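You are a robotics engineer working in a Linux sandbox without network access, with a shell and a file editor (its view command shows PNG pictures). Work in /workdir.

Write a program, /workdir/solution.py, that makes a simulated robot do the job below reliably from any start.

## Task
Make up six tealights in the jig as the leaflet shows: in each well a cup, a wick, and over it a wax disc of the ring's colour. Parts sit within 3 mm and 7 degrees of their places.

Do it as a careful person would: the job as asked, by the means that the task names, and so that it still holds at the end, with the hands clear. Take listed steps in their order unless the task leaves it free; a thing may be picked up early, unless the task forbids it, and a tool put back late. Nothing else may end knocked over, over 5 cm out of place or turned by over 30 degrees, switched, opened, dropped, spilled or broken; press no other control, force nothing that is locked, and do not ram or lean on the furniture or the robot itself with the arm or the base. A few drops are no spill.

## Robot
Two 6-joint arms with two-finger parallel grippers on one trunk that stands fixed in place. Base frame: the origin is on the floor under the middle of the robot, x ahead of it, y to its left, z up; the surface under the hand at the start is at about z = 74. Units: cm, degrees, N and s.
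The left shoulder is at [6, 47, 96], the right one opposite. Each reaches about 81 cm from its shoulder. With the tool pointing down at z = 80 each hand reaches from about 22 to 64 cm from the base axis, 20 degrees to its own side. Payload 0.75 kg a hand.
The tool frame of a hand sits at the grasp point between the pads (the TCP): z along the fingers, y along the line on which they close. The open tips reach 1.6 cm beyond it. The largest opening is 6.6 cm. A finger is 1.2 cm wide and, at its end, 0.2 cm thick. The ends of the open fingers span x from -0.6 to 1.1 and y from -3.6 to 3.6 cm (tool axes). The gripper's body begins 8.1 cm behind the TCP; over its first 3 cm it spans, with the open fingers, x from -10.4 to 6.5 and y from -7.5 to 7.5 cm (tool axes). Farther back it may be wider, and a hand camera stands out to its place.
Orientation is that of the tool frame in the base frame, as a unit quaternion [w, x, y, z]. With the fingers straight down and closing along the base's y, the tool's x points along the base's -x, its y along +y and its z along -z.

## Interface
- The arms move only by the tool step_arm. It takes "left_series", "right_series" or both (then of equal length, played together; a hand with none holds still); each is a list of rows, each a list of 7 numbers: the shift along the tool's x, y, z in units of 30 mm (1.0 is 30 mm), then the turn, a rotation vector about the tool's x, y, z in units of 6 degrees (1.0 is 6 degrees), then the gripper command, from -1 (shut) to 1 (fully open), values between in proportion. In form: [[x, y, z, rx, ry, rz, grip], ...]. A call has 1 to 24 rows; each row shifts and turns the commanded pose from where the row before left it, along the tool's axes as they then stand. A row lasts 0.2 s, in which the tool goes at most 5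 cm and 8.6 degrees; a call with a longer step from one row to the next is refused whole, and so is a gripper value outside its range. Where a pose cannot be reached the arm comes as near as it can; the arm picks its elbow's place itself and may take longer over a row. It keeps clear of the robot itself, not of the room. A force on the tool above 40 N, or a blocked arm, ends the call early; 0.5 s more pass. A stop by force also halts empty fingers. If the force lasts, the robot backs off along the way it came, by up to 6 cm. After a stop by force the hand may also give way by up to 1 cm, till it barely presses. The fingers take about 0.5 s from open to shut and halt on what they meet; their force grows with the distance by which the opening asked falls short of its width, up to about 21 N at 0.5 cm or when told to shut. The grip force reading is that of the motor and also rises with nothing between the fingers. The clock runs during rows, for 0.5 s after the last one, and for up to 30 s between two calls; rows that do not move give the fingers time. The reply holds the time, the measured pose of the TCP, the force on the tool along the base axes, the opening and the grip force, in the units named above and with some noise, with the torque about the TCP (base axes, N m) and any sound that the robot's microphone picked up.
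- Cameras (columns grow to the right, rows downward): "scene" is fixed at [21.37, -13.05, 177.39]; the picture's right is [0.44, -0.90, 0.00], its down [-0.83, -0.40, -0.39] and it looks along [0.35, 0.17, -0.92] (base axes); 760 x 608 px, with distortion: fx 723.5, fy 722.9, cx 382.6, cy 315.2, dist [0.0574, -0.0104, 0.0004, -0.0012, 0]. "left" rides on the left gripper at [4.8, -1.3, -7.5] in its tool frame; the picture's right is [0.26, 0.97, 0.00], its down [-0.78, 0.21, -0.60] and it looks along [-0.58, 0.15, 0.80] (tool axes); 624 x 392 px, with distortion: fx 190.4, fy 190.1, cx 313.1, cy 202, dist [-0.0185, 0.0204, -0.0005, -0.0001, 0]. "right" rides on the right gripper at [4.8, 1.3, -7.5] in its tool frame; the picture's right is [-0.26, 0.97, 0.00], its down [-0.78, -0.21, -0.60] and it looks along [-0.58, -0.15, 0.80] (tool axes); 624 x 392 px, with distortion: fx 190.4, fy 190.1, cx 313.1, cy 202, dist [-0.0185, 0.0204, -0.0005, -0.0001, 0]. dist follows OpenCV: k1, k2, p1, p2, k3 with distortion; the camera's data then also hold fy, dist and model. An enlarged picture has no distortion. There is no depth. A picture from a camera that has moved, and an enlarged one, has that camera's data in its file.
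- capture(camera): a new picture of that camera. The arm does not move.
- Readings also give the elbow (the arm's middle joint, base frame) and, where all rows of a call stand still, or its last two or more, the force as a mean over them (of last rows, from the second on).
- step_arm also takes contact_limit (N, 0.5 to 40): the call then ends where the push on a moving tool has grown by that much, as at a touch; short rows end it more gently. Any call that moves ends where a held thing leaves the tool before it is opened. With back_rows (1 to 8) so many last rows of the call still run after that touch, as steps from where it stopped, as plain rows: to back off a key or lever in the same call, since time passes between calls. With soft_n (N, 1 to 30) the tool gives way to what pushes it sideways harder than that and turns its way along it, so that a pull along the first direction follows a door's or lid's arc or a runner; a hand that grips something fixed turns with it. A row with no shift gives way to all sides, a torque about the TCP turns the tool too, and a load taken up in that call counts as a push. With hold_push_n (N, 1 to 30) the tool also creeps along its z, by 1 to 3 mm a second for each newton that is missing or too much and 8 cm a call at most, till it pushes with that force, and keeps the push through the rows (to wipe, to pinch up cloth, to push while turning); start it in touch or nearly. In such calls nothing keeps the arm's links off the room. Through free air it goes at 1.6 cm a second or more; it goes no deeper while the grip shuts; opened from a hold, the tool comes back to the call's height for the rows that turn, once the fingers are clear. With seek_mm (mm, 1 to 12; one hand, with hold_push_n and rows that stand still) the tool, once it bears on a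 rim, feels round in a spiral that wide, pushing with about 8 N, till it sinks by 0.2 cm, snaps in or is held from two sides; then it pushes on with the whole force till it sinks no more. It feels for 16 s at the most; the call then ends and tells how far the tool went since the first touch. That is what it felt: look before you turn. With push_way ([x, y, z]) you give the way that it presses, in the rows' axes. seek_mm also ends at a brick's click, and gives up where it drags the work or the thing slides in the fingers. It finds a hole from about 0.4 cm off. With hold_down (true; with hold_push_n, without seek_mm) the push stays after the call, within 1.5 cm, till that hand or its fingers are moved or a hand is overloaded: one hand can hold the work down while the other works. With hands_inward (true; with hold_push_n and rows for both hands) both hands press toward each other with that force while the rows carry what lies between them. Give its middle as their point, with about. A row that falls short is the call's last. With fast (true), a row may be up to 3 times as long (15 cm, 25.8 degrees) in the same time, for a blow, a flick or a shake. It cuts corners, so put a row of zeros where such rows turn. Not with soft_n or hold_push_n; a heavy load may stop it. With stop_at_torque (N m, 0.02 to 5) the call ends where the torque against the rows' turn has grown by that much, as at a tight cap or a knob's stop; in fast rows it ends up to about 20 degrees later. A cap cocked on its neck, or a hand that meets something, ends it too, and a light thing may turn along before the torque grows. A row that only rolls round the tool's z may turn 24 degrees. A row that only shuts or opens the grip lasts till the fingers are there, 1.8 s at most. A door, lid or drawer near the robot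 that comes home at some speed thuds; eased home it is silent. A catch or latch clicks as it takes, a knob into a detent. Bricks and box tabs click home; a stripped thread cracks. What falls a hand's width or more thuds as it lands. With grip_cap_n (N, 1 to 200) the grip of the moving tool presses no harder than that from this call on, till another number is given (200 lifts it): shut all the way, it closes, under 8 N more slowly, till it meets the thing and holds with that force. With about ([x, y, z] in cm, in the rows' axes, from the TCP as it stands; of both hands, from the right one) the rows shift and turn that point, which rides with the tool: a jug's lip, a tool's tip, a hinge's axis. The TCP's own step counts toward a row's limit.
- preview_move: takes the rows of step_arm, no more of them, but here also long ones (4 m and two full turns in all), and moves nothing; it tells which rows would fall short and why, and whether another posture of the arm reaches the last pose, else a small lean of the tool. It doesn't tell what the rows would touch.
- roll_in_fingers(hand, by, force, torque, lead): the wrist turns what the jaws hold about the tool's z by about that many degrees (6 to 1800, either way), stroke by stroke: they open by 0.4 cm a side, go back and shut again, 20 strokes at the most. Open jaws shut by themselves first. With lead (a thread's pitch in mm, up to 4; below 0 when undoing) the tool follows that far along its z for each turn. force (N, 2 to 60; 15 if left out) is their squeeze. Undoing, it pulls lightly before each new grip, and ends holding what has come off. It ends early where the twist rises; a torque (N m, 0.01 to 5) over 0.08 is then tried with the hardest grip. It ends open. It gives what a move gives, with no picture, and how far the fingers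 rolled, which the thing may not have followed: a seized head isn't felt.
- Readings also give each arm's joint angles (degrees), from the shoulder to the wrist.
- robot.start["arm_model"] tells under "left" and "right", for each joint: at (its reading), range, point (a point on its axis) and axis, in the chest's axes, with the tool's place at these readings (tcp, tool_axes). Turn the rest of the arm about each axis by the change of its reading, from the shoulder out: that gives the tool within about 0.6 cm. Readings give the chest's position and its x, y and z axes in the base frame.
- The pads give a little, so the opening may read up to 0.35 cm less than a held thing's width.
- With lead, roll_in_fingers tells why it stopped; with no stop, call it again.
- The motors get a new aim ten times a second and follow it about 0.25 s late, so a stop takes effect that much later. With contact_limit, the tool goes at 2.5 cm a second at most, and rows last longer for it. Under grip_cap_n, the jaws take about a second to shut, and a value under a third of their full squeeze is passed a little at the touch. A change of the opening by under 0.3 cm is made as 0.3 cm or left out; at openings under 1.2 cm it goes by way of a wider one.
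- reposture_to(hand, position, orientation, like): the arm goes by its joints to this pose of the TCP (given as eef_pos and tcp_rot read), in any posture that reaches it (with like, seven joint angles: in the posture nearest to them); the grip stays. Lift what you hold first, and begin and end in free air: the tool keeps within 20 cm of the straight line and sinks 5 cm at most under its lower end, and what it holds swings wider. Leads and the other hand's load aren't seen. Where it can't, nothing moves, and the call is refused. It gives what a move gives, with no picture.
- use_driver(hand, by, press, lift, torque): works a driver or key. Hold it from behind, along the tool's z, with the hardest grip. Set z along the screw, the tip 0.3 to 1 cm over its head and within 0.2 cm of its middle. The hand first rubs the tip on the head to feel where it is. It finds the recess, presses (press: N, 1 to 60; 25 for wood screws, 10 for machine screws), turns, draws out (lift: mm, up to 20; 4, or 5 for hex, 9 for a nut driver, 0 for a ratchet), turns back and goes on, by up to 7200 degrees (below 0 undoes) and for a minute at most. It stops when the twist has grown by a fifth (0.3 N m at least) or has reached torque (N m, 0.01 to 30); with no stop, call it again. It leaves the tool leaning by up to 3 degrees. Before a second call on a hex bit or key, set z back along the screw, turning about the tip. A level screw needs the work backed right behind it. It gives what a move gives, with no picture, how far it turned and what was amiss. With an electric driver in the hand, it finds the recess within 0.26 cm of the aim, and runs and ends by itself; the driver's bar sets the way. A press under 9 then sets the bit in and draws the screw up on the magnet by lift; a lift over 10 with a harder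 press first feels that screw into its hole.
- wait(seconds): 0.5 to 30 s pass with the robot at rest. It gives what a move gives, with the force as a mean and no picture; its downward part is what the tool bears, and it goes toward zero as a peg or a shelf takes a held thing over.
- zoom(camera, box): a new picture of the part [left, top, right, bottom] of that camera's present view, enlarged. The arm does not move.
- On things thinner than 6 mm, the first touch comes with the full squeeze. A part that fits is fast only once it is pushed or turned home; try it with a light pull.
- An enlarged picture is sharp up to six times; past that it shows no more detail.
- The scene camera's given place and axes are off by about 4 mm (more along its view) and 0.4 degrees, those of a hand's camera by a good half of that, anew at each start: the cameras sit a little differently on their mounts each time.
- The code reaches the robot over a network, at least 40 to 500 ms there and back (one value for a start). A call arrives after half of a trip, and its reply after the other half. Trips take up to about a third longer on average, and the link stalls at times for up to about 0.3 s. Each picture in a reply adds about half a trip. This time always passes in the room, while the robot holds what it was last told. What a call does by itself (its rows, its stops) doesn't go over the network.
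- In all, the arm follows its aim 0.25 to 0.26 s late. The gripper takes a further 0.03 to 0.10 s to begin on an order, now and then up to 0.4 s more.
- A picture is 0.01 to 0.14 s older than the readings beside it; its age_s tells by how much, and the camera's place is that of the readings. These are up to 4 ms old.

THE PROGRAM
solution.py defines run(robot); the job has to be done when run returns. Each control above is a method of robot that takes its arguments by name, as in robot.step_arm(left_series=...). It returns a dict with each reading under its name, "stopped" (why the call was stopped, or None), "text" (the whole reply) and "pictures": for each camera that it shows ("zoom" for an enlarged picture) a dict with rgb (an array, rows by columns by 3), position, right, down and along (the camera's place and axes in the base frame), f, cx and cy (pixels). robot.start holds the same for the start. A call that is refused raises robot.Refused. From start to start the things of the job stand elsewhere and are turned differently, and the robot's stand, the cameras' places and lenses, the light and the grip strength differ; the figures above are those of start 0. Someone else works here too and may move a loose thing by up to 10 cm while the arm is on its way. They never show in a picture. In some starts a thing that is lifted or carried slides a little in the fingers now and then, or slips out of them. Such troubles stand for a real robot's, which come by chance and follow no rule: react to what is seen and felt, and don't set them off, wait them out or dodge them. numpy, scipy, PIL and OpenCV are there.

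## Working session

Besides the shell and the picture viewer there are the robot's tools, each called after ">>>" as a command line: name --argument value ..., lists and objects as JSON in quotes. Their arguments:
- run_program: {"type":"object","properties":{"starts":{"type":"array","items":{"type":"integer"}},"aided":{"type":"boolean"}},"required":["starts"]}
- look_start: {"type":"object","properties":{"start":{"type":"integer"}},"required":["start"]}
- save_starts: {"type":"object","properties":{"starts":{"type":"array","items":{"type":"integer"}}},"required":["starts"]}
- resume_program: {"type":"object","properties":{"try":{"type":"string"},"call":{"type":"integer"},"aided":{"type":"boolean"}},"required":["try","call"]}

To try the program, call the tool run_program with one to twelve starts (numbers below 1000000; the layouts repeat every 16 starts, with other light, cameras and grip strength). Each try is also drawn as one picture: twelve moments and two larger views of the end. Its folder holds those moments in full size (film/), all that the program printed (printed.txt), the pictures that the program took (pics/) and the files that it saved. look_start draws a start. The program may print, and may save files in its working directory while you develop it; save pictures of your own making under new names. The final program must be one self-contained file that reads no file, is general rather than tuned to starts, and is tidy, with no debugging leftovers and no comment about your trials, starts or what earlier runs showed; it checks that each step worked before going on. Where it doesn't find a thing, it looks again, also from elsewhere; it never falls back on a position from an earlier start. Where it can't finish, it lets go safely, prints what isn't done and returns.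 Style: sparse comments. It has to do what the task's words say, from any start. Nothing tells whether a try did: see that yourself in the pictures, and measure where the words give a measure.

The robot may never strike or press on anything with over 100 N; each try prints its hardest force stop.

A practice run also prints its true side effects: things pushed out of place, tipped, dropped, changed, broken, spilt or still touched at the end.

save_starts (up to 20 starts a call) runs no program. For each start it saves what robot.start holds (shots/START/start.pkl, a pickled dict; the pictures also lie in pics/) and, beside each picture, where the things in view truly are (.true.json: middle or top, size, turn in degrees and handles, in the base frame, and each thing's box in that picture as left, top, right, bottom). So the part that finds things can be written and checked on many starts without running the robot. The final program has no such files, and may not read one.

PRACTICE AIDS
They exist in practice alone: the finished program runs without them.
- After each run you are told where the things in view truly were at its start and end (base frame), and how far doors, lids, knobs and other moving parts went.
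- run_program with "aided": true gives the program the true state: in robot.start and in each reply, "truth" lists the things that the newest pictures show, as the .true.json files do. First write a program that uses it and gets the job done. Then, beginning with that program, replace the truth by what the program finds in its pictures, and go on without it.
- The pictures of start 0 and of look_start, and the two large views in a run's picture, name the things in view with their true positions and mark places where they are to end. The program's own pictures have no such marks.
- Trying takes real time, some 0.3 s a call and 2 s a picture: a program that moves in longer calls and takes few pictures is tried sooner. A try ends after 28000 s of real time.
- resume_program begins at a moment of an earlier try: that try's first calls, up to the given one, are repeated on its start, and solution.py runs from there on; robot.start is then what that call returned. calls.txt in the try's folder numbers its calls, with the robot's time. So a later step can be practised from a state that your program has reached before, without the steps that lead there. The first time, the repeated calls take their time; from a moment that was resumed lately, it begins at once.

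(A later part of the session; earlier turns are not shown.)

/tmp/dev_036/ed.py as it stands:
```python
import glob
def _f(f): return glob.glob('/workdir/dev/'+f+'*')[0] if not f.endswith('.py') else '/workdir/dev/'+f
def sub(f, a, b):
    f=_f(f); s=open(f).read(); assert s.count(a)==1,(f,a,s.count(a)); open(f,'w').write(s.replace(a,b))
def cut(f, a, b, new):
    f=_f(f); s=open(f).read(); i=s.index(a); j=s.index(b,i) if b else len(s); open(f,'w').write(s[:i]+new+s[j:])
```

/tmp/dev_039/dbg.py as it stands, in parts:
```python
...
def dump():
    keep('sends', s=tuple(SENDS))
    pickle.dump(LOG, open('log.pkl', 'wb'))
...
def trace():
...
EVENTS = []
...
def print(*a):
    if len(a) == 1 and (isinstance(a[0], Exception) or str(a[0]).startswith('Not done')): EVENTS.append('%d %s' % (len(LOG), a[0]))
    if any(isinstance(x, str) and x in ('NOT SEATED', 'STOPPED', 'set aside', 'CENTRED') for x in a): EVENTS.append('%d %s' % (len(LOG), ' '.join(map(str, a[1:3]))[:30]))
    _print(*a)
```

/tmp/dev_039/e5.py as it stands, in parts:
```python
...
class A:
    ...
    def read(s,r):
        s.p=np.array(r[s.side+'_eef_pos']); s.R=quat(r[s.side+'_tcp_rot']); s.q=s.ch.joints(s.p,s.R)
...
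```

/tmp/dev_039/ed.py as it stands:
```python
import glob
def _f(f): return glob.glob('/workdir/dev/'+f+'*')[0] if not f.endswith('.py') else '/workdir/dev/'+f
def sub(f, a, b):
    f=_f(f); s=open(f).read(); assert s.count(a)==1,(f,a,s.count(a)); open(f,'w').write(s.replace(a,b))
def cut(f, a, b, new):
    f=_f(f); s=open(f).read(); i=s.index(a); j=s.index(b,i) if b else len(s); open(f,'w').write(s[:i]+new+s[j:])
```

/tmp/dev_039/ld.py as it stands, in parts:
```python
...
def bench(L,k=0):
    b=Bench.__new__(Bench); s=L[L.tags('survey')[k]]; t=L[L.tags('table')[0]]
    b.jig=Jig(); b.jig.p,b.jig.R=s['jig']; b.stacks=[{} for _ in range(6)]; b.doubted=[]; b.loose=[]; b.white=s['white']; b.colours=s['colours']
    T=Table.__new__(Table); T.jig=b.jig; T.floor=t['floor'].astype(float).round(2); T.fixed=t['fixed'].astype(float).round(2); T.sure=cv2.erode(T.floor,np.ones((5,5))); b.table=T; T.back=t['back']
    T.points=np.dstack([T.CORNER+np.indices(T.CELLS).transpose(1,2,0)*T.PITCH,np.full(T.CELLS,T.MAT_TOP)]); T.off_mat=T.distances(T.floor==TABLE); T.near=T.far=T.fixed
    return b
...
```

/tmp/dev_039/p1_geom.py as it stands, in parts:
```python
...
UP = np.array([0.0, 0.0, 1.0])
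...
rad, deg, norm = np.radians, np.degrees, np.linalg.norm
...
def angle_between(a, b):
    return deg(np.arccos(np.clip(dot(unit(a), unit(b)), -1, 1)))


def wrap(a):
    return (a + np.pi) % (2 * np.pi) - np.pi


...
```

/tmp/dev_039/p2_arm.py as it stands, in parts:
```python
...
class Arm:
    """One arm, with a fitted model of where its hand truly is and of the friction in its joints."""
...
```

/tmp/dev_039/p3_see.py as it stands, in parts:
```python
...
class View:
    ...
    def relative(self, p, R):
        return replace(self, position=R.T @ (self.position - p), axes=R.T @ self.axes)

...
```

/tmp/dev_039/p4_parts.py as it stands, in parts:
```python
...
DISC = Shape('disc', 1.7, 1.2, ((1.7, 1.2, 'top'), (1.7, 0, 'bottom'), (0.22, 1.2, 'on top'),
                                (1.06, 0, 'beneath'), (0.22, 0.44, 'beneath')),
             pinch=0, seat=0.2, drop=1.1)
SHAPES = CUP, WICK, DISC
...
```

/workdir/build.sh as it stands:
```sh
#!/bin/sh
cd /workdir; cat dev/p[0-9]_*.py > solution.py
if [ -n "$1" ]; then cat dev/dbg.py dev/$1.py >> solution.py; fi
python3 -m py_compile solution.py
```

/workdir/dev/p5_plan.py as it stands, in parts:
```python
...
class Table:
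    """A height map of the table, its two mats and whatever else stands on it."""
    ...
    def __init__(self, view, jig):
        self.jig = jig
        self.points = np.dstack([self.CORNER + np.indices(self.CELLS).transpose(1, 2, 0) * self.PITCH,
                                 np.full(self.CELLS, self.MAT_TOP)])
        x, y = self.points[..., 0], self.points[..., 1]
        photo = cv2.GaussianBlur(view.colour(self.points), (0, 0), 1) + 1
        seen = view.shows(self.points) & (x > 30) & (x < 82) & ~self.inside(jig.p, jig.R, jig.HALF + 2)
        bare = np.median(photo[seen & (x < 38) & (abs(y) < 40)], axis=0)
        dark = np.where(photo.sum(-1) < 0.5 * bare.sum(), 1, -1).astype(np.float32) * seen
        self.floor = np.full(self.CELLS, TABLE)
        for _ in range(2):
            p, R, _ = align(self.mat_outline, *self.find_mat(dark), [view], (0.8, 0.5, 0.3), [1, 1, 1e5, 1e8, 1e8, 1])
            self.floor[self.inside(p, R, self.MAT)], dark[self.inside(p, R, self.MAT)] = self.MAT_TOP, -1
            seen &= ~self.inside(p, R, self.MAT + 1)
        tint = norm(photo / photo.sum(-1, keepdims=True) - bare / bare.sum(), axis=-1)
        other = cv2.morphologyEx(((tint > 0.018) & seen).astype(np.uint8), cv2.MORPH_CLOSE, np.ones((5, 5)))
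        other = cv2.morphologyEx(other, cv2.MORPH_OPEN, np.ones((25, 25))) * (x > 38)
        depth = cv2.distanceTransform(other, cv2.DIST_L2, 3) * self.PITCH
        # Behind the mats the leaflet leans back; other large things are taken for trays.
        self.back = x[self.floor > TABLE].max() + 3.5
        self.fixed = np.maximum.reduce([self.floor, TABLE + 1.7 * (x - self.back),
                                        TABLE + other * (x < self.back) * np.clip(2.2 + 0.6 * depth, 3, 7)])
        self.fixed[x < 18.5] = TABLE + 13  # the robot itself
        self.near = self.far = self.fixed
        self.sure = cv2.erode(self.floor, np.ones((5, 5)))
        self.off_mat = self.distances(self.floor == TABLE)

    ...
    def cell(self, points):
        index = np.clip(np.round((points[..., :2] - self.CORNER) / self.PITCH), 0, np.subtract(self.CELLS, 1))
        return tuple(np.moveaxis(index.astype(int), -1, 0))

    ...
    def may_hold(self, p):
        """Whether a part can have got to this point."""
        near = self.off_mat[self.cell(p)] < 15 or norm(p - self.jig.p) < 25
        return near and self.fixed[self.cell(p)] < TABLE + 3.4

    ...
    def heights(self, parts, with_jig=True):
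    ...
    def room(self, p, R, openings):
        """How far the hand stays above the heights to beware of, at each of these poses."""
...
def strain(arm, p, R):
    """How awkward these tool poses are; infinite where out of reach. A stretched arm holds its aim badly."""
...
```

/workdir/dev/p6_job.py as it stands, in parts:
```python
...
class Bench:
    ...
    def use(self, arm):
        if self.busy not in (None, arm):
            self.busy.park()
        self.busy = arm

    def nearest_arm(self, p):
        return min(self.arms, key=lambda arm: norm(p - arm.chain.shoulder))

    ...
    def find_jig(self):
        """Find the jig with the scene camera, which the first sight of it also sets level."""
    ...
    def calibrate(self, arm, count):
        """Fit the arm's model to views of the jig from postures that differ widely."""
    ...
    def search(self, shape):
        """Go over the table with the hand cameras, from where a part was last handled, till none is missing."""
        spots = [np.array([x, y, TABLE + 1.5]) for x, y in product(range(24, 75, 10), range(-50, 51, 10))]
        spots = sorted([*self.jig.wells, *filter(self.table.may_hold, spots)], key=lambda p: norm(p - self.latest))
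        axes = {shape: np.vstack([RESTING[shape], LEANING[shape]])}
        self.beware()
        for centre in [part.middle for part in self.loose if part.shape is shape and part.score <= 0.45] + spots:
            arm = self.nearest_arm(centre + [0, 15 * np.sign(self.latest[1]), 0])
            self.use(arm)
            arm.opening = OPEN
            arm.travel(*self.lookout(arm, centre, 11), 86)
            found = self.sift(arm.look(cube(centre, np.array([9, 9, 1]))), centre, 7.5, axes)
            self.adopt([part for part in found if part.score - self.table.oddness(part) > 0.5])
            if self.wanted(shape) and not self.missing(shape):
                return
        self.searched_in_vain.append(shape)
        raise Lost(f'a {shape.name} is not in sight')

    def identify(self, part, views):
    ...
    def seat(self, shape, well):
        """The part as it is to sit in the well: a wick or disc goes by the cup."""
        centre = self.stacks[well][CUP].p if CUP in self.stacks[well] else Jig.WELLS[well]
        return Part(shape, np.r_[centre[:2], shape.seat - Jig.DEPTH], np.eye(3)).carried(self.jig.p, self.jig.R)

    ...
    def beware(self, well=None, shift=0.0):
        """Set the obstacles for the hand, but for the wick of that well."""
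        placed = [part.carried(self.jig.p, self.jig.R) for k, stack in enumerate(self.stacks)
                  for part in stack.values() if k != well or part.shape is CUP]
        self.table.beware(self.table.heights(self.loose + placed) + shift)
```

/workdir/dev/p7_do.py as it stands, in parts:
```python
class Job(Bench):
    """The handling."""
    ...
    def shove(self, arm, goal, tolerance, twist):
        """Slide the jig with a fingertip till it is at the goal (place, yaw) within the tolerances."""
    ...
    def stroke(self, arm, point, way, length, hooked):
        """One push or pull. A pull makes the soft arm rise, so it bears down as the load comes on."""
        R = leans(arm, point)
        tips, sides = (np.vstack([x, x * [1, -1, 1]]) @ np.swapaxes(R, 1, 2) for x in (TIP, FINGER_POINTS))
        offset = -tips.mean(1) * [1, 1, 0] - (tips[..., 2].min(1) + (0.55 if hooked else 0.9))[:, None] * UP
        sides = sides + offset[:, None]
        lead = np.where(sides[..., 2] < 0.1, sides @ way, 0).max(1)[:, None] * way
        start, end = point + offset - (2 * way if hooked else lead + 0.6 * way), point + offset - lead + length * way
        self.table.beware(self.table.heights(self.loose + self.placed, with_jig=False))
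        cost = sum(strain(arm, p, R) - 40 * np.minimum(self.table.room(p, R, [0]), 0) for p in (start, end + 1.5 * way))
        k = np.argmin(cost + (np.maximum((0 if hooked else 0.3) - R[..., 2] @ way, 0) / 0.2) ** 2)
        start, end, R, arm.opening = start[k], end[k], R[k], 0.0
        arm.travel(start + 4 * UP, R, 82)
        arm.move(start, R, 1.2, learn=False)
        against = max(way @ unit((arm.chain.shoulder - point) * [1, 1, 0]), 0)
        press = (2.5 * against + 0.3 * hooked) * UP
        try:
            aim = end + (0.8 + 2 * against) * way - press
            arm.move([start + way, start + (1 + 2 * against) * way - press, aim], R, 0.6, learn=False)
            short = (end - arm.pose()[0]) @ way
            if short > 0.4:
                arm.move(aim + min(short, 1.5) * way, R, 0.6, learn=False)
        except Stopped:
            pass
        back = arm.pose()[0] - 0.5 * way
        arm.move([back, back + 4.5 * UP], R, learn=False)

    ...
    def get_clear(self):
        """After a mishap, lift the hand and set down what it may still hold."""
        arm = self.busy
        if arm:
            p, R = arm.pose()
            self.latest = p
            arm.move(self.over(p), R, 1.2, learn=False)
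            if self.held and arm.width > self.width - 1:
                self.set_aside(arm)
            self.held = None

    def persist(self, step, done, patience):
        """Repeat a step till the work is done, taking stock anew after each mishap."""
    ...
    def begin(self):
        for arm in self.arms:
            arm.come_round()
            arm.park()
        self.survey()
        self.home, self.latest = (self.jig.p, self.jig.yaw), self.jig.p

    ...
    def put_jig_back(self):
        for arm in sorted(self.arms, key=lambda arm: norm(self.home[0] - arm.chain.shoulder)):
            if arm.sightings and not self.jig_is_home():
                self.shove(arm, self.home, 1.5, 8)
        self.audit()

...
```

```bash
cd /workdir && cp -r dev /tmp/dev_041 && cat > /tmp/e.py <<'E'
exec(open('/workdir/dev/ed.py').read())
sub('p7_do', """        self.table.beware(self.table.heights(self.loose + self.placed, with_jig=False))
        cost = sum(strain(arm, p, R) - 40 * np.minimum(self.table.room(p, R, [0]), 0) for p in (start, end + 1.5 * way))
        k = np.argmin(cost + (np.maximum((0 if hooked else 0.3) - R[..., 2] @ way, 0) / 0.2) ** 2)
        start, end, R, arm.opening = start[k], end[k], R[k], 0.0
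""", """        cost = (np.maximum((0 if hooked else 0.3) - R[..., 2] @ way, 0) / 0.2) ** 2 + norm(lead, axis=1)
        for p, things in ((start, self.loose + self.placed), (end + 1.5 * way, self.loose)):
            self.table.beware(self.table.heights(things, with_jig=False))
            cost += strain(arm, p, R) - 40 * np.minimum(self.table.room(p, R, [0]), 0)
        start, end, R, arm.opening = start[cost.argmin()], end[cost.argmin()], R[cost.argmin()], 0.0
""")
sub('p7_do', "if short > 0.4:", "if short > 0.2:")
sub('p7_do', "self.shove(arm, self.home, 1.5, 8)", "self.shove(arm, self.home, 1.8, 10)")
sub('p7_do', """        \"\"\"After a mishap, lift the hand and set down what it may still hold.\"\"\"""", """        \"\"\"After a mishap, lift the hand and set down what it may still hold: shut fingers can hide a thin part.\"\"\"""")
sub('p7_do', "if self.held and arm.width > self.width - 1:", "if self.held and (self.held.shape is not DISC or arm.width > 0.5):")
sub('p5_plan', """        near = self.off_mat[self.cell(p)] < 15 or norm(p - self.jig.p) < 25
""", """        near = self.off_mat[self.cell(p)] < self.scope or norm(p - self.jig.p) < self.scope + 10
""")
sub('p5_plan', """        self.jig = jig
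""", """        self.jig, self.scope = jig, 15
""")
sub('p6_job', """        self.searched_in_vain.append(shape)
""", """        self.searched_in_vain.append(shape)
        self.table.scope += 6
""")
sub('ld.py', "T=Table.__new__(Table); T.jig=b.jig;", "T=Table.__new__(Table); T.jig=b.jig; T.scope=15;")
E
python3 /tmp/e.py && awk 'length>120 {print FILENAME": "FNR}' dev/p?_*.py; cat /tmp/u11.py
```

```text
exec(open('/workdir/dev/ld.py').read())
import pickle
K=float(os.environ.get('K',0)); rng=np.random.default_rng(int(sys.argv[1]))
def sim(b,arm,goal,tolerance,twist,loose,wells):
    def remaining(offset, turned):
        far = np.maximum(abs(offset) - tolerance / 2, 0)
        return far / 3.5 + np.maximum(deg(abs(turned)) - twist / 2 - K * far, 0) / 12
    goal = complex(*goal[0][:2]), goal[1]; xs=[]; T=''
    for n in range(18):
        if abs(complex(*b.jig.p[:2]) - goal[0]) < tolerance and deg(abs(wrap(b.jig.yaw - goal[1]))) < twist: return n,min(xs+[99])
        st = next_stroke(b.table, b.table.heights(loose, with_jig=False), arm, goal, remaining, wells)
        if st is None: return 'STOP%d(%.1f,%.0f)'%(n,abs(complex(*b.jig.p[:2]) - goal[0]),deg(abs(wrap(b.jig.yaw - goal[1])))),min(xs+[99])
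        point, way, length, hooked = st
        xs.append(min(point[0],point[0]+length*way[0]))
        T+='%s %.0f pt %s way %s len %.1f\n'%(b.jig.p[:2]-[goal[0].real,goal[0].imag],deg(wrap(b.jig.yaw-goal[1])),point[:2],way[:2],length); loc=(point-b.jig.p)@b.jig.R; w=way@b.jig.R
        c,y=slides(np.array([complex(*b.jig.p[:2])]),np.array([b.jig.yaw]),np.array([complex(*loc[:2])]),np.array([complex(*w[:2])]),int(round(length/Jig.STEP)))
        b.jig.p=np.r_[c[0,-1].real,c[0,-1].imag,Jig.TOP]+rng.normal(0,.12*length,3)*[1,1,0]; b.jig.R=about(2,y[0,-1]+rad(rng.normal(0,1.2*length)))
    print(T); return 'FAIL',min(xs)
for r in sys.argv[2:]:
    L=load(r); b=bench(L); home=(b.jig.p.copy(),b.jig.yaw); loose=L[L.tags('survey')[0]]['loose']
    sh=np.array([6,47*np.sign(home[0][1]),96.]); out=[]
    for k in range(4):
        b.jig.p,b.jig.R=home[0].copy(),about(2,home[1])
        a=sim(b,sh,(np.array([33,0,Jig.TOP]),home[1]),2.6,20,loose,list(range(6)))
        if k: b.jig.p=np.array([30.6+k*.6,rng.uniform(-1,1),Jig.TOP])
        at=b.jig.p[0]
        c=sim(b,sh,home,1.5,8,[],[])
        if norm(b.jig.p-home[0])>2.5: d=sim(b,sh*[1,-1,1],home,1.5,8,[],[]); c=('%s+%s'%(c[0],d[0]),min(c[1],d[1]))
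        out.append('%s/%.0f (%.1f) %s/%.1f'%(a[0],a[1],at,*c))
    print(r,'yaw %.0f'%deg(home[1]),' | '.join(out),flush=True)
```

```bash
cd /workdir && cat > dev/e20.py <<'E'
def run(robot):
  try:
    job=Job(robot); trace()
    tilts=[]
    fm=Arm.move
    def mv(s,points,R,step=2.0,**k):
        if step==0.6 and np.ndim(points)==2: tilts.append(int(angle_between(R[:,2],-UP)))
        return fm(s,points,R,step,**k)
    Arm.move=mv
    job.begin()
    arm=job.nearest_arm(job.jig.p); job.calibrate(arm,4); job.shove(arm,(job.WORK,job.home[1]),2.6,20); n=len(tilts)
    job.find_jig(); job.calibrate(arm,7)
    for w in range(6):
        for s in SHAPES: job.stacks[w][s]=job.seat(s,w).relative(job.jig.p,job.jig.R)
    job.loose=[]
    job.audit=job.find_jig
    job.persist(job.put_jig_back,job.jig_is_home,4)
    job.use(None)
    print(' '*2000); print('tilts',tilts[:n],tilts[n:],'off',job.jig.p-job.home[0],deg(wrap(job.jig.yaw-job.home[1])),EVENTS)
  finally: dump()
E
./build.sh e20
```

```text
(no output)
```

>>> run_program --starts '[57,69,45,58,44,3,6,8]'

```text
start 57: the program ran to its end; ended at 245 s after 104 calls; force stops 0; side effects: none; picture: runs/042_start57/film.png
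truly, at the start (base frame, cm): tealight jig middle [49.8, -3.2, 75.1], turned -98.0 degrees; tealight cup middle [54.1, 30.7, 75.6], turned -68.0 degrees; wick middle [60.0, 11.7, 75.7], turned 143.0 degrees; cream wax disc middle [47.0, -20.0, 75.5], turned -69.0 degrees; tealight cup middle [65.6, 12.4, 75.3], turned -27.0 degrees; wick middle [65.0, 27.6, 76.6], turned -150.0 degrees; red wax disc middle [66.8, -34.6, 75.5], turned 99.0 degrees; tealight cup middle [43.5, 12.3, 75.4], turned 86.0 degrees; wick middle [58.3, 38.1, 74.4], turned -171.0 degrees; green wax disc middle [57.2, -33.3, 75.5], turned 128.0 degrees; tealight cup middle [57.9, 19.1, 75.6], turned 74.0 degrees; wick middle [66.3, -26.8, 76.6], turned -180.0 degrees; red wax disc middle [47.3, -35.0, 75.5], turned -90.0 degrees; tealight cup middle [63.0, 35.3, 75.6], turned 156.0 degrees; wick middle [59.5, -40.6, 75.8], turned 2.0 degrees; green wax disc middle [57.4, -24.0, 75.5], turned 72.0 degrees
truly, at the end (base frame, cm): tealight jig middle [49.9, -4.9, 75.1], turned -103.0 degrees; tealight cup middle [54.1, 30.7, 75.6], turned -68.0 degrees; wick middle [60.0, 11.7, 75.7], turned 143.0 degrees; cream wax disc middle [47.0, -20.0, 75.5], turned -69.0 degrees; tealight cup middle [65.6, 12.4, 75.3], turned -27.0 degrees; wick middle [65.0, 27.6, 76.6], turned -150.0 degrees; red wax disc middle [66.8, -34.6, 75.5], turned 99.0 degrees; tealight cup middle [43.5, 12.3, 75.4], turned 86.0 degrees; wick middle [58.3, 38.1, 74.4], turned -171.0 degrees; green wax disc middle [57.2, -33.3, 75.5], turned 128.0 degrees; tealight cup middle [57.9, 19.1, 75.6], turned 74.0 degrees; wick middle [66.3, -26.8, 76.6], turned -180.0 degrees; red wax disc middle [47.3, -35.0, 75.5], turned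 -90.0 degrees; tealight cup middle [63.0, 35.3, 75.6], turned 156.0 degrees; wick middle [59.5, -40.6, 75.8], turned 2.0 degrees; green wax disc middle [57.4, -24.0, 75.5], turned 72.0 degrees
6 cal right 6 [ 73.  29. -45. -27.  82.  65.] rms mm 0.11 deg 0.05
  39   184 cal right 7 [ 38.  40. -70.  43.  62. -86.] rms mm 0.12 deg 0.05
  39   202 stroke [28.35  1.43 76.2 ] [ 0.99 -0.14] 6.00 False from [34.91 -1.53 76.2 ] 82.16
  40   219 stroke [32.21 -2.01 76.22] [ 0.94 -0.35] 6.00 False from [39.39 -2.5  76.22] 69.58
  41   236 stroke [37.01 -5.47 76.23] [ 0.94 -0.33] 5.25 False from [44.87 -3.88 76.23] 70.81
                                                                                                                                                                                                                                                                                                                                                                                                                                                                                                                                                                                                                                                                                                                                                                                                                                                                                                                                                                                                                                                                                                                                                                                                                                                                                                                                                                                                                                                                                                                                                                                                                                                                                                                                                                                                                                                     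                                                                                                                                                                                                                           
tilts [11, 5, 5] [5, 11, 17] off [ 0.12 -1.65  0.  ] -5.26510239764353 []

start 69: the program ran to its end; ended at 325 s after 130 calls; force stops 3, the hardest at 40 N; side effects: none; picture: runs/042_start69/film.png
truly, at the start (base frame, cm): tealight jig middle [46.5, 0.7, 75.1], turned 5.0 degrees; tealight cup middle [61.7, 40.4, 75.2], turned 11.0 degrees; wick middle [67.5, 41.2, 74.4], turned 9.0 degrees; cream wax disc middle [67.9, -16.7, 75.2], turned 48.0 degrees; tealight cup middle [62.2, 32.0, 75.6], turned 170.0 degrees; wick middle [47.9, 23.5, 76.6], turned -34.0 degrees; red wax disc middle [41.5, -10.6, 75.2], turned -84.0 degrees; tealight cup middle [68.3, 30.2, 75.6], turned 168.0 degrees; wick middle [46.3, 34.2, 76.6], turned 87.0 degrees; green wax disc middle [57.9, -32.3, 75.5], turned 33.0 degrees; tealight cup middle [48.1, 16.9, 75.6], turned 76.0 degrees; wick middle [68.7, -23.9, 75.7], turned -12.0 degrees; red wax disc middle [52.0, -21.2, 75.5], turned 38.0 degrees; tealight cup middle [61.6, 16.3, 75.5], turned 4.0 degrees; wick middle [46.9, -26.1, 76.6], turned 13.0 degrees; green wax disc middle [60.5, -13.0, 75.5], turned -5.0 degrees
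truly, at the end (base frame, cm): tealight jig middle [45.8, 0.3, 75.1], turned 10.0 degrees; tealight cup middle [61.7, 40.4, 75.2], turned 11.0 degrees; wick middle [67.5, 41.2, 74.4], turned 9.0 degrees; cream wax disc middle [67.9, -16.7, 75.2], turned 48.0 degrees; tealight cup middle [62.2, 32.0, 75.6], turned 170.0 degrees; wick middle [47.9, 23.5, 76.6], turned -34.0 degrees; red wax disc middle [41.5, -10.6, 75.2], turned -84.0 degrees; tealight cup middle [68.3, 30.2, 75.6], turned 168.0 degrees; wick middle [46.3, 34.2, 76.6], turned 87.0 degrees; green wax disc middle [57.9, -32.3, 75.5], turned 33.0 degrees; tealight cup middle [48.1, 16.9, 75.6], turned 76.0 degrees; wick middle [68.7, -23.9, 75.7], turned -12.0 degrees; red wax disc middle [52.0, -21.2, 75.5], turned 38.0 degrees; tealight cup middle [61.6, 16.3, 75.5], turned 4.0 degrees; wick middle [46.9, -26.1, 76.6], turned 13.0 degrees; green wax disc middle [60.5, -13.0, 75.5], turned -5.0 degrees
.51 -1.4  76.18] 7.15
  43   280 stroke [25.53 -6.76 76.18] [0.9  0.44] 6.00 False from [35.04 -1.21 76.18] 8.18
  44   298 stroke [28.06  0.72 76.16] [ 1.   -0.09] 5.25 False from [38.62  0.3  76.16] 12.84
  45   315 stroke [32.38 -0.37 76.18] [0.84 0.54] 3.75 False from [42.95 -0.42 76.18] 14.88
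                                                                                                                                                                                                                                                                                                                                                                                                                                                                                                                                                                                                                                                                                                                                                                                                                                                                                                                                                                                                                                                                                                                                                                                                                                                                                                                                                                                                                                                                                                                                                                                                                                                                                                                                                                                                                                                                                                                                                                                                                                                                                
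tilts [5, 11, 11, 5] [17, 23, 36, 23, 23, 17] off [-0.65 -0.36  0.  ] 4.656269197443359 ['29 STOPPED stopped in row 19 (lef', '40 STOPPED stopped in row 15 (lef', '41 STOPPED stopped in row 15 (lef']

start 45: the program ran to its end; ended at 285 s after 124 calls; force stops 1, the hardest at 40 N; side effects: none; picture: runs/042_start45/film.png
truly, at the start (base frame, cm): tealight jig middle [51.4, 2.4, 75.1], turned 165.0 degrees; tealight cup middle [47.2, 34.9, 75.6], turned 88.0 degrees; wick middle [66.0, 34.3, 76.6], turned 142.0 degrees; cream wax disc middle [45.6, -21.7, 75.5], turned 169.0 degrees; tealight cup middle [47.0, 27.9, 75.6], turned 88.0 degrees; wick middle [55.0, 33.4, 76.6], turned 84.0 degrees; red wax disc middle [52.8, -12.3, 75.5], turned 18.0 degrees; tealight cup middle [48.2, 22.0, 75.6], turned -163.0 degrees; wick middle [65.3, 37.9, 76.6], turned -40.0 degrees; green wax disc middle [60.8, -22.6, 75.5], turned -109.0 degrees; tealight cup middle [56.6, 39.1, 75.5], turned 28.0 degrees; wick middle [67.0, -15.2, 76.6], turned 143.0 degrees; red wax disc middle [49.4, -33.6, 75.5], turned -79.0 degrees; tealight cup middle [66.7, 20.7, 75.6], turned 122.0 degrees; wick middle [55.1, -25.2, 76.6], turned -61.0 degrees; green wax disc middle [66.5, -27.1, 75.5], turned -53.0 degrees
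truly, at the end (base frame, cm): tealight jig middle [51.2, 1.1, 75.1], turned 174.0 degrees; tealight cup middle [47.2, 34.9, 75.6], turned 88.0 degrees; wick middle [66.0, 34.3, 76.6], turned 142.0 degrees; cream wax disc middle [45.6, -21.7, 75.5], turned 169.0 degrees; tealight cup middle [47.0, 27.9, 75.6], turned 88.0 degrees; wick middle [55.0, 33.4, 76.6], turned 84.0 degrees; red wax disc middle [52.8, -12.3, 75.5], turned 18.0 degrees; tealight cup middle [48.2, 22.0, 75.6], turned -163.0 degrees; wick middle [65.3, 37.9, 76.6], turned -40.0 degrees; green wax disc middle [60.8, -22.6, 75.5], turned -109.0 degrees; tealight cup middle [56.6, 39.1, 75.5], turned 28.0 degrees; wick middle [67.0, -15.2, 76.6], turned 143.0 degrees; red wax disc middle [49.4, -33.6, 75.5], turned -79.0 degrees; tealight cup middle [66.7, 20.7, 75.6], turned 122.0 degrees; wick middle [55.1, -25.2, 76.6], turned -61.0 degrees; green wax disc middle [66.5, -27.1, 75.5], turned -53.0 degrees
76.21] -19.70
  43   257 STOPPED stopped in row 17 (left hand): the force on the tool passed its limit at 40 N (the readings are from after the stop); the commanded pose is now the measured one
  43   259 stroke [35.82  0.96 76.2 ] [0.99 0.12] 4.50 False from [46.36  1.66 76.2 ] -11.33
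  44   276 stroke [37.37  0.34 76.15] [0.99 0.15] 3.75 False from [47.88  1.38 76.15] -9.48
                                                                                                                                                                                                                                                                                                                                                                                                                                                                                                                                                                                                                                                                                                                                                                                                                                                                                                                                                                                                                                                                                                                                                                                                                                                                                                                                                                                                                                                                                                                                                                                                                                                                                                                                                                                                                                                                                                                                                                                                                                                                                
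tilts [17, 11, 23] [11, 29, 17, 17, 17] off [-0.23 -1.25  0.  ] 8.603937475118759 ['43 STOPPED stopped in row 17 (lef']

start 58: the program ran to its end; ended at 450 s after 189 calls; force stops 3, the hardest at 41 N; side effects: none; picture: runs/042_start58/film.png
truly, at the start (base frame, cm): tealight jig middle [57.7, -7.4, 75.1], turned -176.0 degrees; tealight cup middle [66.5, 16.2, 75.6], turned 20.0 degrees; wick middle [68.4, 32.2, 75.7], turned 2.0 degrees; cream wax disc middle [55.8, -37.0, 75.5], turned 174.0 degrees; tealight cup middle [61.0, 35.7, 75.4], turned -12.0 degrees; wick middle [59.5, 23.7, 76.6], turned -178.0 degrees; red wax disc middle [58.6, -26.7, 75.5], turned -101.0 degrees; tealight cup middle [43.1, 11.8, 75.3], turned -43.0 degrees; wick middle [66.4, 27.9, 76.6], turned 63.0 degrees; green wax disc middle [66.2, -23.7, 75.5], turned 159.0 degrees; tealight cup middle [53.0, 30.0, 75.6], turned -99.0 degrees; wick middle [65.8, -18.1, 76.6], turned 144.0 degrees; red wax disc middle [49.0, -37.5, 75.5], turned 154.0 degrees; tealight cup middle [54.6, 17.6, 75.6], turned 126.0 degrees; wick middle [65.6, -33.2, 76.6], turned 73.0 degrees; green wax disc middle [49.2, -19.3, 75.5], turned -136.0 degrees
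truly, at the end (base frame, cm): tealight jig middle [60.1, -6.6, 75.1], turned 175.0 degrees; tealight cup middle [66.5, 16.2, 75.6], turned 20.0 degrees; wick middle [68.4, 32.2, 75.7], turned 2.0 degrees; cream wax disc middle [55.8, -37.0, 75.5], turned 174.0 degrees; tealight cup middle [61.0, 35.7, 75.4], turned -12.0 degrees; wick middle [59.5, 23.7, 76.6], turned -178.0 degrees; red wax disc middle [58.6, -26.7, 75.5], turned -101.0 degrees; tealight cup middle [43.1, 11.8, 75.3], turned -43.0 degrees; wick middle [66.4, 27.9, 76.6], turned 63.0 degrees; green wax disc middle [66.2, -23.7, 75.5], turned 159.0 degrees; tealight cup middle [53.0, 30.0, 75.6], turned -99.0 degrees; wick middle [65.8, -18.1, 76.6], turned 144.0 degrees; red wax disc middle [49.0, -37.5, 75.5], turned 154.0 degrees; tealight cup middle [54.6, 17.6, 75.6], turned 126.0 degrees; wick middle [65.6, -33.2, 76.6], turned 73.0 degrees; green wax disc middle [49.2, -19.3, 75.5], turned -136.0 degrees
49   388 stroke [38.27  1.34 76.18] [ 0.82 -0.57] 5.25 False from [47.65 -2.9  76.18] -16.57
  50   407 stroke [41.94 -2.92 76.19] [ 0.81 -0.58] 6.00 False from [52.09 -4.66 76.19] -17.45
  51   424 stroke [46.16 -9.28 76.19] [ 0.85 -0.53] 3.75 False from [57.4  -6.4  76.19] -14.04
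                                                                                                                                                                                                                                                                                                                                                                                                                                                                                                                                                                                                                                                                                                                                                                                                                                                                                                                                                                                                                                                                                                                                                                                                                                                                                                                                                                                                                                                                                                                                                                                                                                                                                                                                                                                                                                                                                                                                                                                                                                                                                
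tilts [17, 11, 11, 5, 5] [17, 17, 17, 24, 35, 5, 17, 17, 17, 17] off [2.37 0.82 0.  ] -8.93965701186919 ['42 STOPPED stopped in row 15 (rig', '43 STOPPED stopped in row 14 (rig', '44 STOPPED stopped in row 14 (rig']

start 44: the program ran to its end; ended at 238 s after 105 calls; force stops 0; side effects: none; picture: runs/042_start44/film.png
truly, at the start (base frame, cm): tealight jig middle [48.7, 5.0, 75.1], turned 9.0 degrees; tealight cup middle [47.8, 35.7, 75.6], turned 82.0 degrees; wick middle [62.0, 20.8, 76.6], turned -32.0 degrees; cream wax disc middle [67.6, -13.9, 75.5], turned -17.0 degrees; tealight cup middle [46.9, 28.7, 75.6], turned 82.0 degrees; wick middle [53.6, 34.2, 76.6], turned 117.0 degrees; red wax disc middle [47.0, -11.2, 75.5], turned 177.0 degrees; tealight cup middle [40.9, 16.9, 75.2], turned 90.0 degrees; wick middle [54.9, 41.0, 74.4], turned 138.0 degrees; green wax disc middle [46.3, -32.0, 75.5], turned 77.0 degrees; tealight cup middle [68.8, 32.1, 75.3], turned 100.0 degrees; wick middle [65.8, -20.2, 76.6], turned 32.0 degrees; red wax disc middle [67.7, -32.1, 75.1], turned 125.0 degrees; tealight cup middle [45.7, 20.2, 75.6], turned 154.0 degrees; wick middle [62.1, -26.8, 76.6], turned 178.0 degrees; green wax disc middle [61.2, -15.3, 75.5], turned -64.0 degrees
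truly, at the end (base frame, cm): tealight jig middle [48.0, 4.7, 75.1], turned 12.0 degrees; tealight cup middle [47.8, 35.7, 75.6], turned 82.0 degrees; wick middle [62.0, 20.8, 76.6], turned -32.0 degrees; cream wax disc middle [67.6, -13.9, 75.5], turned -17.0 degrees; tealight cup middle [46.9, 28.7, 75.6], turned 82.0 degrees; wick middle [53.6, 34.2, 76.6], turned 117.0 degrees; red wax disc middle [47.0, -11.2, 75.5], turned 177.0 degrees; tealight cup middle [40.9, 16.9, 75.2], turned 90.0 degrees; wick middle [54.9, 41.0, 74.4], turned 138.0 degrees; green wax disc middle [46.3, -32.0, 75.5], turned 77.0 degrees; tealight cup middle [68.8, 32.1, 75.3], turned 100.0 degrees; wick middle [65.8, -20.2, 76.6], turned 32.0 degrees; red wax disc middle [67.7, -32.1, 75.1], turned 125.0 degrees; tealight cup middle [45.7, 20.2, 75.6], turned 154.0 degrees; wick middle [62.1, -26.8, 76.6], turned 178.0 degrees; green wax disc middle [61.2, -15.3, 75.5], turned -64.0 degrees
  38   170 cal left 6 [-66.  55. -94.  32.  28. -78.] rms mm 0.17 deg 0.07
  39   178 cal left 7 [-39.  39. -69. -42.  63.  86.] rms mm 0.18 deg 0.07
  39   195 stroke [25.48 -4.21 76.2 ] [0.91 0.42] 6.00 False from [35.14  1.07 76.2 ] 6.54
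  40   213 stroke [29.13  0.81 76.22] [0.98 0.19] 6.00 False from [39.14  2.76 76.22] 11.03
  41   229 stroke [34.32  0.92 76.24] [0.85 0.52] 4.50 False from [44.23  3.32 76.24] 13.59
                                                                                                                                                                                                                                                                                                                                                                                                                                                                                                                                                                                                                                                                                                                                                                                                                                                                                                                                                                                                                                                                                                                                                                                                                                                                                                                                                                                                                                                                                                                                                                                                                                                                                                                                                                                                                                                                                                                                                                                                                                                                                
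tilts [0, 5, 17] [23, 5, 17] off [-0.71 -0.37  0.  ] 3.303128999100009 []

start 3: the program ran to its end; ended at 328 s after 130 calls; force stops 0; side effects: none; picture: runs/042_start3/film.png
truly, at the start (base frame, cm): tealight jig middle [56.7, -4.0, 75.1], turned 180.0 degrees; tealight cup middle [45.8, 30.9, 75.6], turned -90.0 degrees; wick middle [65.8, 37.2, 74.4], turned -148.0 degrees; cream wax disc middle [58.2, -20.0, 75.5], turned 164.0 degrees; tealight cup middle [41.5, 12.0, 75.3], turned -83.0 degrees; wick middle [66.8, 10.8, 74.4], turned -146.0 degrees; red wax disc middle [49.0, -21.1, 75.5], turned -92.0 degrees; tealight cup middle [62.0, 12.4, 75.4], turned 71.0 degrees; wick middle [60.1, 34.2, 76.6], turned 172.0 degrees; green wax disc middle [55.5, -31.1, 75.5], turned -100.0 degrees; tealight cup middle [55.7, 32.2, 75.6], turned 10.0 degrees; wick middle [59.7, -28.6, 76.6], turned 174.0 degrees; red wax disc middle [63.1, -34.2, 75.5], turned -113.0 degrees; tealight cup middle [66.7, 28.0, 75.6], turned 53.0 degrees; wick middle [66.1, -39.1, 76.6], turned 109.0 degrees; green wax disc middle [66.9, -17.3, 75.3], turned 14.0 degrees
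truly, at the end (base frame, cm): tealight jig middle [56.6, -3.6, 75.1], turned 176.0 degrees; tealight cup middle [45.8, 30.9, 75.6], turned -90.0 degrees; wick middle [65.8, 37.2, 74.4], turned -148.0 degrees; cream wax disc middle [58.2, -20.0, 75.5], turned 164.0 degrees; tealight cup middle [41.5, 12.0, 75.3], turned -83.0 degrees; wick middle [66.8, 10.8, 74.4], turned -146.0 degrees; red wax disc middle [49.0, -21.1, 75.5], turned -92.0 degrees; tealight cup middle [62.0, 12.4, 75.4], turned 71.0 degrees; wick middle [60.1, 34.2, 76.6], turned 172.0 degrees; green wax disc middle [55.5, -31.1, 75.5], turned -100.0 degrees; tealight cup middle [55.7, 32.2, 75.6], turned 10.0 degrees; wick middle [59.7, -28.6, 76.6], turned 174.0 degrees; red wax disc middle [63.1, -34.2, 75.5], turned -113.0 degrees; tealight cup middle [66.7, 28.0, 75.6], turned 53.0 degrees; wick middle [66.1, -39.1, 76.6], turned 109.0 degrees; green wax disc middle [66.9, -17.3, 75.3], turned 14.0 degrees
alse from [34.54 -1.22 76.2 ] 4.27
  41   264 stroke [26.59 -5.2  76.19] [0.94 0.34] 6.00 False from [37.12 -4.33 76.19] 19.84
  42   282 stroke [30.64  0.43 76.21] [ 0.99 -0.11] 6.00 False from [41.76 -2.86 76.21] 11.92
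  43   300 stroke [36.18  0.65 76.22] [ 0.96 -0.29] 6.00 False from [46.48 -3.23 76.22] 1.41
  44   318 stroke [41.32 -5.89 76.23] [ 0.99 -0.1 ] 5.25 False from [51.75 -4.19 76.23] -5.87
                                                                                                                                                                                                                                                                                                                                                                                                                                                                                                                                                                                                                                                                                                                                                                                                                                                                                                                                                                                                                                                                                                                                                                                                                                                                                                                                                                                                                                                                                                                                                                                                                                                                                                                                                                                                                                                                                                                                                                                                                                                                                
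tilts [11, 11, 11, 23] [17, 23, 11, 17, 17] off [-0.1   0.35  0.  ] -3.9898450977165925 []

start 6: the program ran to its end; ended at 311 s after 137 calls; force stops 0; side effects: none; picture: runs/042_start6/film.png
truly, at the start (base frame, cm): tealight jig middle [58.6, -3.3, 75.1], turned 164.0 degrees; tealight cup middle [68.8, 32.5, 75.3], turned 72.0 degrees; wick middle [53.5, 33.7, 76.6], turned 178.0 degrees; cream wax disc middle [68.6, -28.3, 75.4], turned 147.0 degrees; tealight cup middle [48.0, 26.6, 75.6], turned -62.0 degrees; wick middle [47.3, 34.0, 76.6], turned -34.0 degrees; red wax disc middle [48.7, -19.9, 75.5], turned -95.0 degrees; tealight cup middle [47.3, 17.0, 75.6], turned 90.0 degrees; wick middle [56.4, 19.5, 76.6], turned -167.0 degrees; green wax disc middle [68.9, -34.2, 75.1], turned -172.0 degrees; tealight cup middle [57.5, 36.0, 75.3], turned 97.0 degrees; wick middle [67.0, -23.7, 76.6], turned 172.0 degrees; red wax disc middle [60.7, -25.4, 75.5], turned -176.0 degrees; tealight cup middle [40.7, 12.3, 75.3], turned 138.0 degrees; wick middle [60.9, -31.5, 76.6], turned -160.0 degrees; green wax disc middle [61.0, -16.5, 75.3], turned 110.0 degrees
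truly, at the end (base frame, cm): tealight jig middle [57.8, -4.6, 75.1], turned 161.0 degrees; tealight cup middle [68.8, 32.5, 75.3], turned 72.0 degrees; wick middle [53.5, 33.7, 76.6], turned 178.0 degrees; cream wax disc middle [68.6, -28.3, 75.4], turned 147.0 degrees; tealight cup middle [48.0, 26.6, 75.6], turned -62.0 degrees; wick middle [47.3, 34.0, 76.6], turned -34.0 degrees; red wax disc middle [48.7, -19.9, 75.5], turned -95.0 degrees; tealight cup middle [47.3, 17.0, 75.6], turned 90.0 degrees; wick middle [56.4, 19.5, 76.6], turned -167.0 degrees; green wax disc middle [68.9, -34.2, 75.1], turned -172.0 degrees; tealight cup middle [57.5, 36.0, 75.3], turned 97.0 degrees; wick middle [67.0, -23.7, 76.6], turned 172.0 degrees; red wax disc middle [60.7, -25.4, 75.5], turned -176.0 degrees; tealight cup middle [40.7, 12.3, 75.3], turned 138.0 degrees; wick middle [60.9, -31.5, 76.6], turned -160.0 degrees; green wax disc middle [61.0, -16.5, 75.3], turned 110.0 degrees
[34.25 -0.09 76.2 ] -28.24
  42   253 stroke [28.21 -1.3  76.19] [ 0.98 -0.18] 6.00 False from [39.16 -2.45 76.19] -28.09
  43   269 stroke [33.83 -1.74 76.14] [ 0.99 -0.17] 6.00 False from [44.78 -2.83 76.14] -27.74
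  44   285 stroke [38.3  -3.91 76.11] [ 0.89 -0.45] 5.25 False from [49.9  -3.61 76.11] -26.94
  45   302 stroke [42.73 -6.25 76.12] [ 1.   -0.04] 4.50 False from [54.22 -4.66 76.12] -20.56
                                                                                                                                                                                                                                                                                                                                                                                                                                                                                                                                                                                                                                                                                                                                                                                                                                                                                                                                                                                                                                                                                                                                                                                                                                                                                                                                                                                                                                                                                                                                                                                                                                                                                                                                                                                                                                                                                                                                                                                                                                                                                
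tilts [17, 11, 5, 5, 17] [23, 17, 17, 17, 17] off [-0.84 -1.3   0.  ] -2.651315959793922 []

start 8: the program ran to its end; ended at 263 s after 114 calls; force stops 1, the hardest at 40 N; side effects: none; picture: runs/042_start8/film.png
truly, at the start (base frame, cm): tealight jig middle [48.5, 4.8, 75.1], turned 139.0 degrees; tealight cup middle [47.3, 36.0, 75.6], turned 90.0 degrees; wick middle [64.6, 33.1, 76.6], turned 88.0 degrees; cream wax disc middle [62.5, -19.4, 75.5], turned -161.0 degrees; tealight cup middle [47.3, 29.0, 75.6], turned 90.0 degrees; wick middle [53.2, 21.5, 76.6], turned -69.0 degrees; red wax disc middle [61.2, -30.9, 75.5], turned 145.0 degrees; tealight cup middle [47.3, 22.0, 75.6], turned 90.0 degrees; wick middle [53.1, 36.5, 76.6], turned -110.0 degrees; green wax disc middle [48.3, -23.8, 75.5], turned -166.0 degrees; tealight cup middle [66.7, 21.3, 75.6], turned -143.0 degrees; wick middle [68.4, -29.6, 75.7], turned 122.0 degrees; red wax disc middle [55.3, -26.9, 75.5], turned -154.0 degrees; tealight cup middle [58.4, 41.6, 75.2], turned -70.0 degrees; wick middle [65.5, -24.5, 76.6], turned -55.0 degrees; green wax disc middle [53.0, -11.2, 75.2], turned -31.0 degrees
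truly, at the end (base frame, cm): tealight jig middle [46.9, 5.1, 75.1], turned 135.0 degrees; tealight cup middle [47.3, 36.0, 75.6], turned 90.0 degrees; wick middle [64.6, 33.1, 76.6], turned 88.0 degrees; cream wax disc middle [62.5, -19.4, 75.5], turned -161.0 degrees; tealight cup middle [47.3, 29.0, 75.6], turned 90.0 degrees; wick middle [53.2, 21.5, 76.6], turned -69.0 degrees; red wax disc middle [61.2, -30.9, 75.5], turned 145.0 degrees; tealight cup middle [47.3, 22.0, 75.6], turned 90.0 degrees; wick middle [53.1, 36.5, 76.6], turned -110.0 degrees; green wax disc middle [48.3, -23.8, 75.5], turned -166.0 degrees; tealight cup middle [66.7, 21.3, 75.6], turned -143.0 degrees; wick middle [68.4, -29.6, 75.7], turned 122.0 degrees; red wax disc middle [55.3, -26.9, 75.5], turned -154.0 degrees; tealight cup middle [58.4, 41.6, 75.2], turned -70.0 degrees; wick middle [65.5, -24.5, 76.6], turned -55.0 degrees; green wax disc middle [53.0, -11.2, 75.2], turned -31.0 degrees
8 76.22] -38.83
  43   240 stroke [34.27 -0.09 76.17] [0.77 0.64] 6.00 False from [43.13  2.5  76.17] -32.15
  44   251 STOPPED stopped in row 14 (left hand): the force on the tool passed its limit at 40 N (the readings are from after the stop); the commanded pose is now the measured one
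  44   253 stroke [38.4  11.94 76.22] [ 0.7  -0.71] 2.25 False from [46.53  5.64 76.22] -45.47
                                                                                                                                                                                                                                                                                                                                                                                                                                                                                                                                                                                                                                                                                                                                                                                                                                                                                                                                                                                                                                                                                                                                                                                                                                                                                                                                                                                                                                                                                                                                                                                                                                                                                                                                                                                                                                                                                                                                                                                                                                                                                
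tilts [5, 5, 11] [5, 17, 17, 11] off [-1.58  0.31  0.  ] -3.8619411618028363 ['44 STOPPED stopped in row 14 (lef']
```

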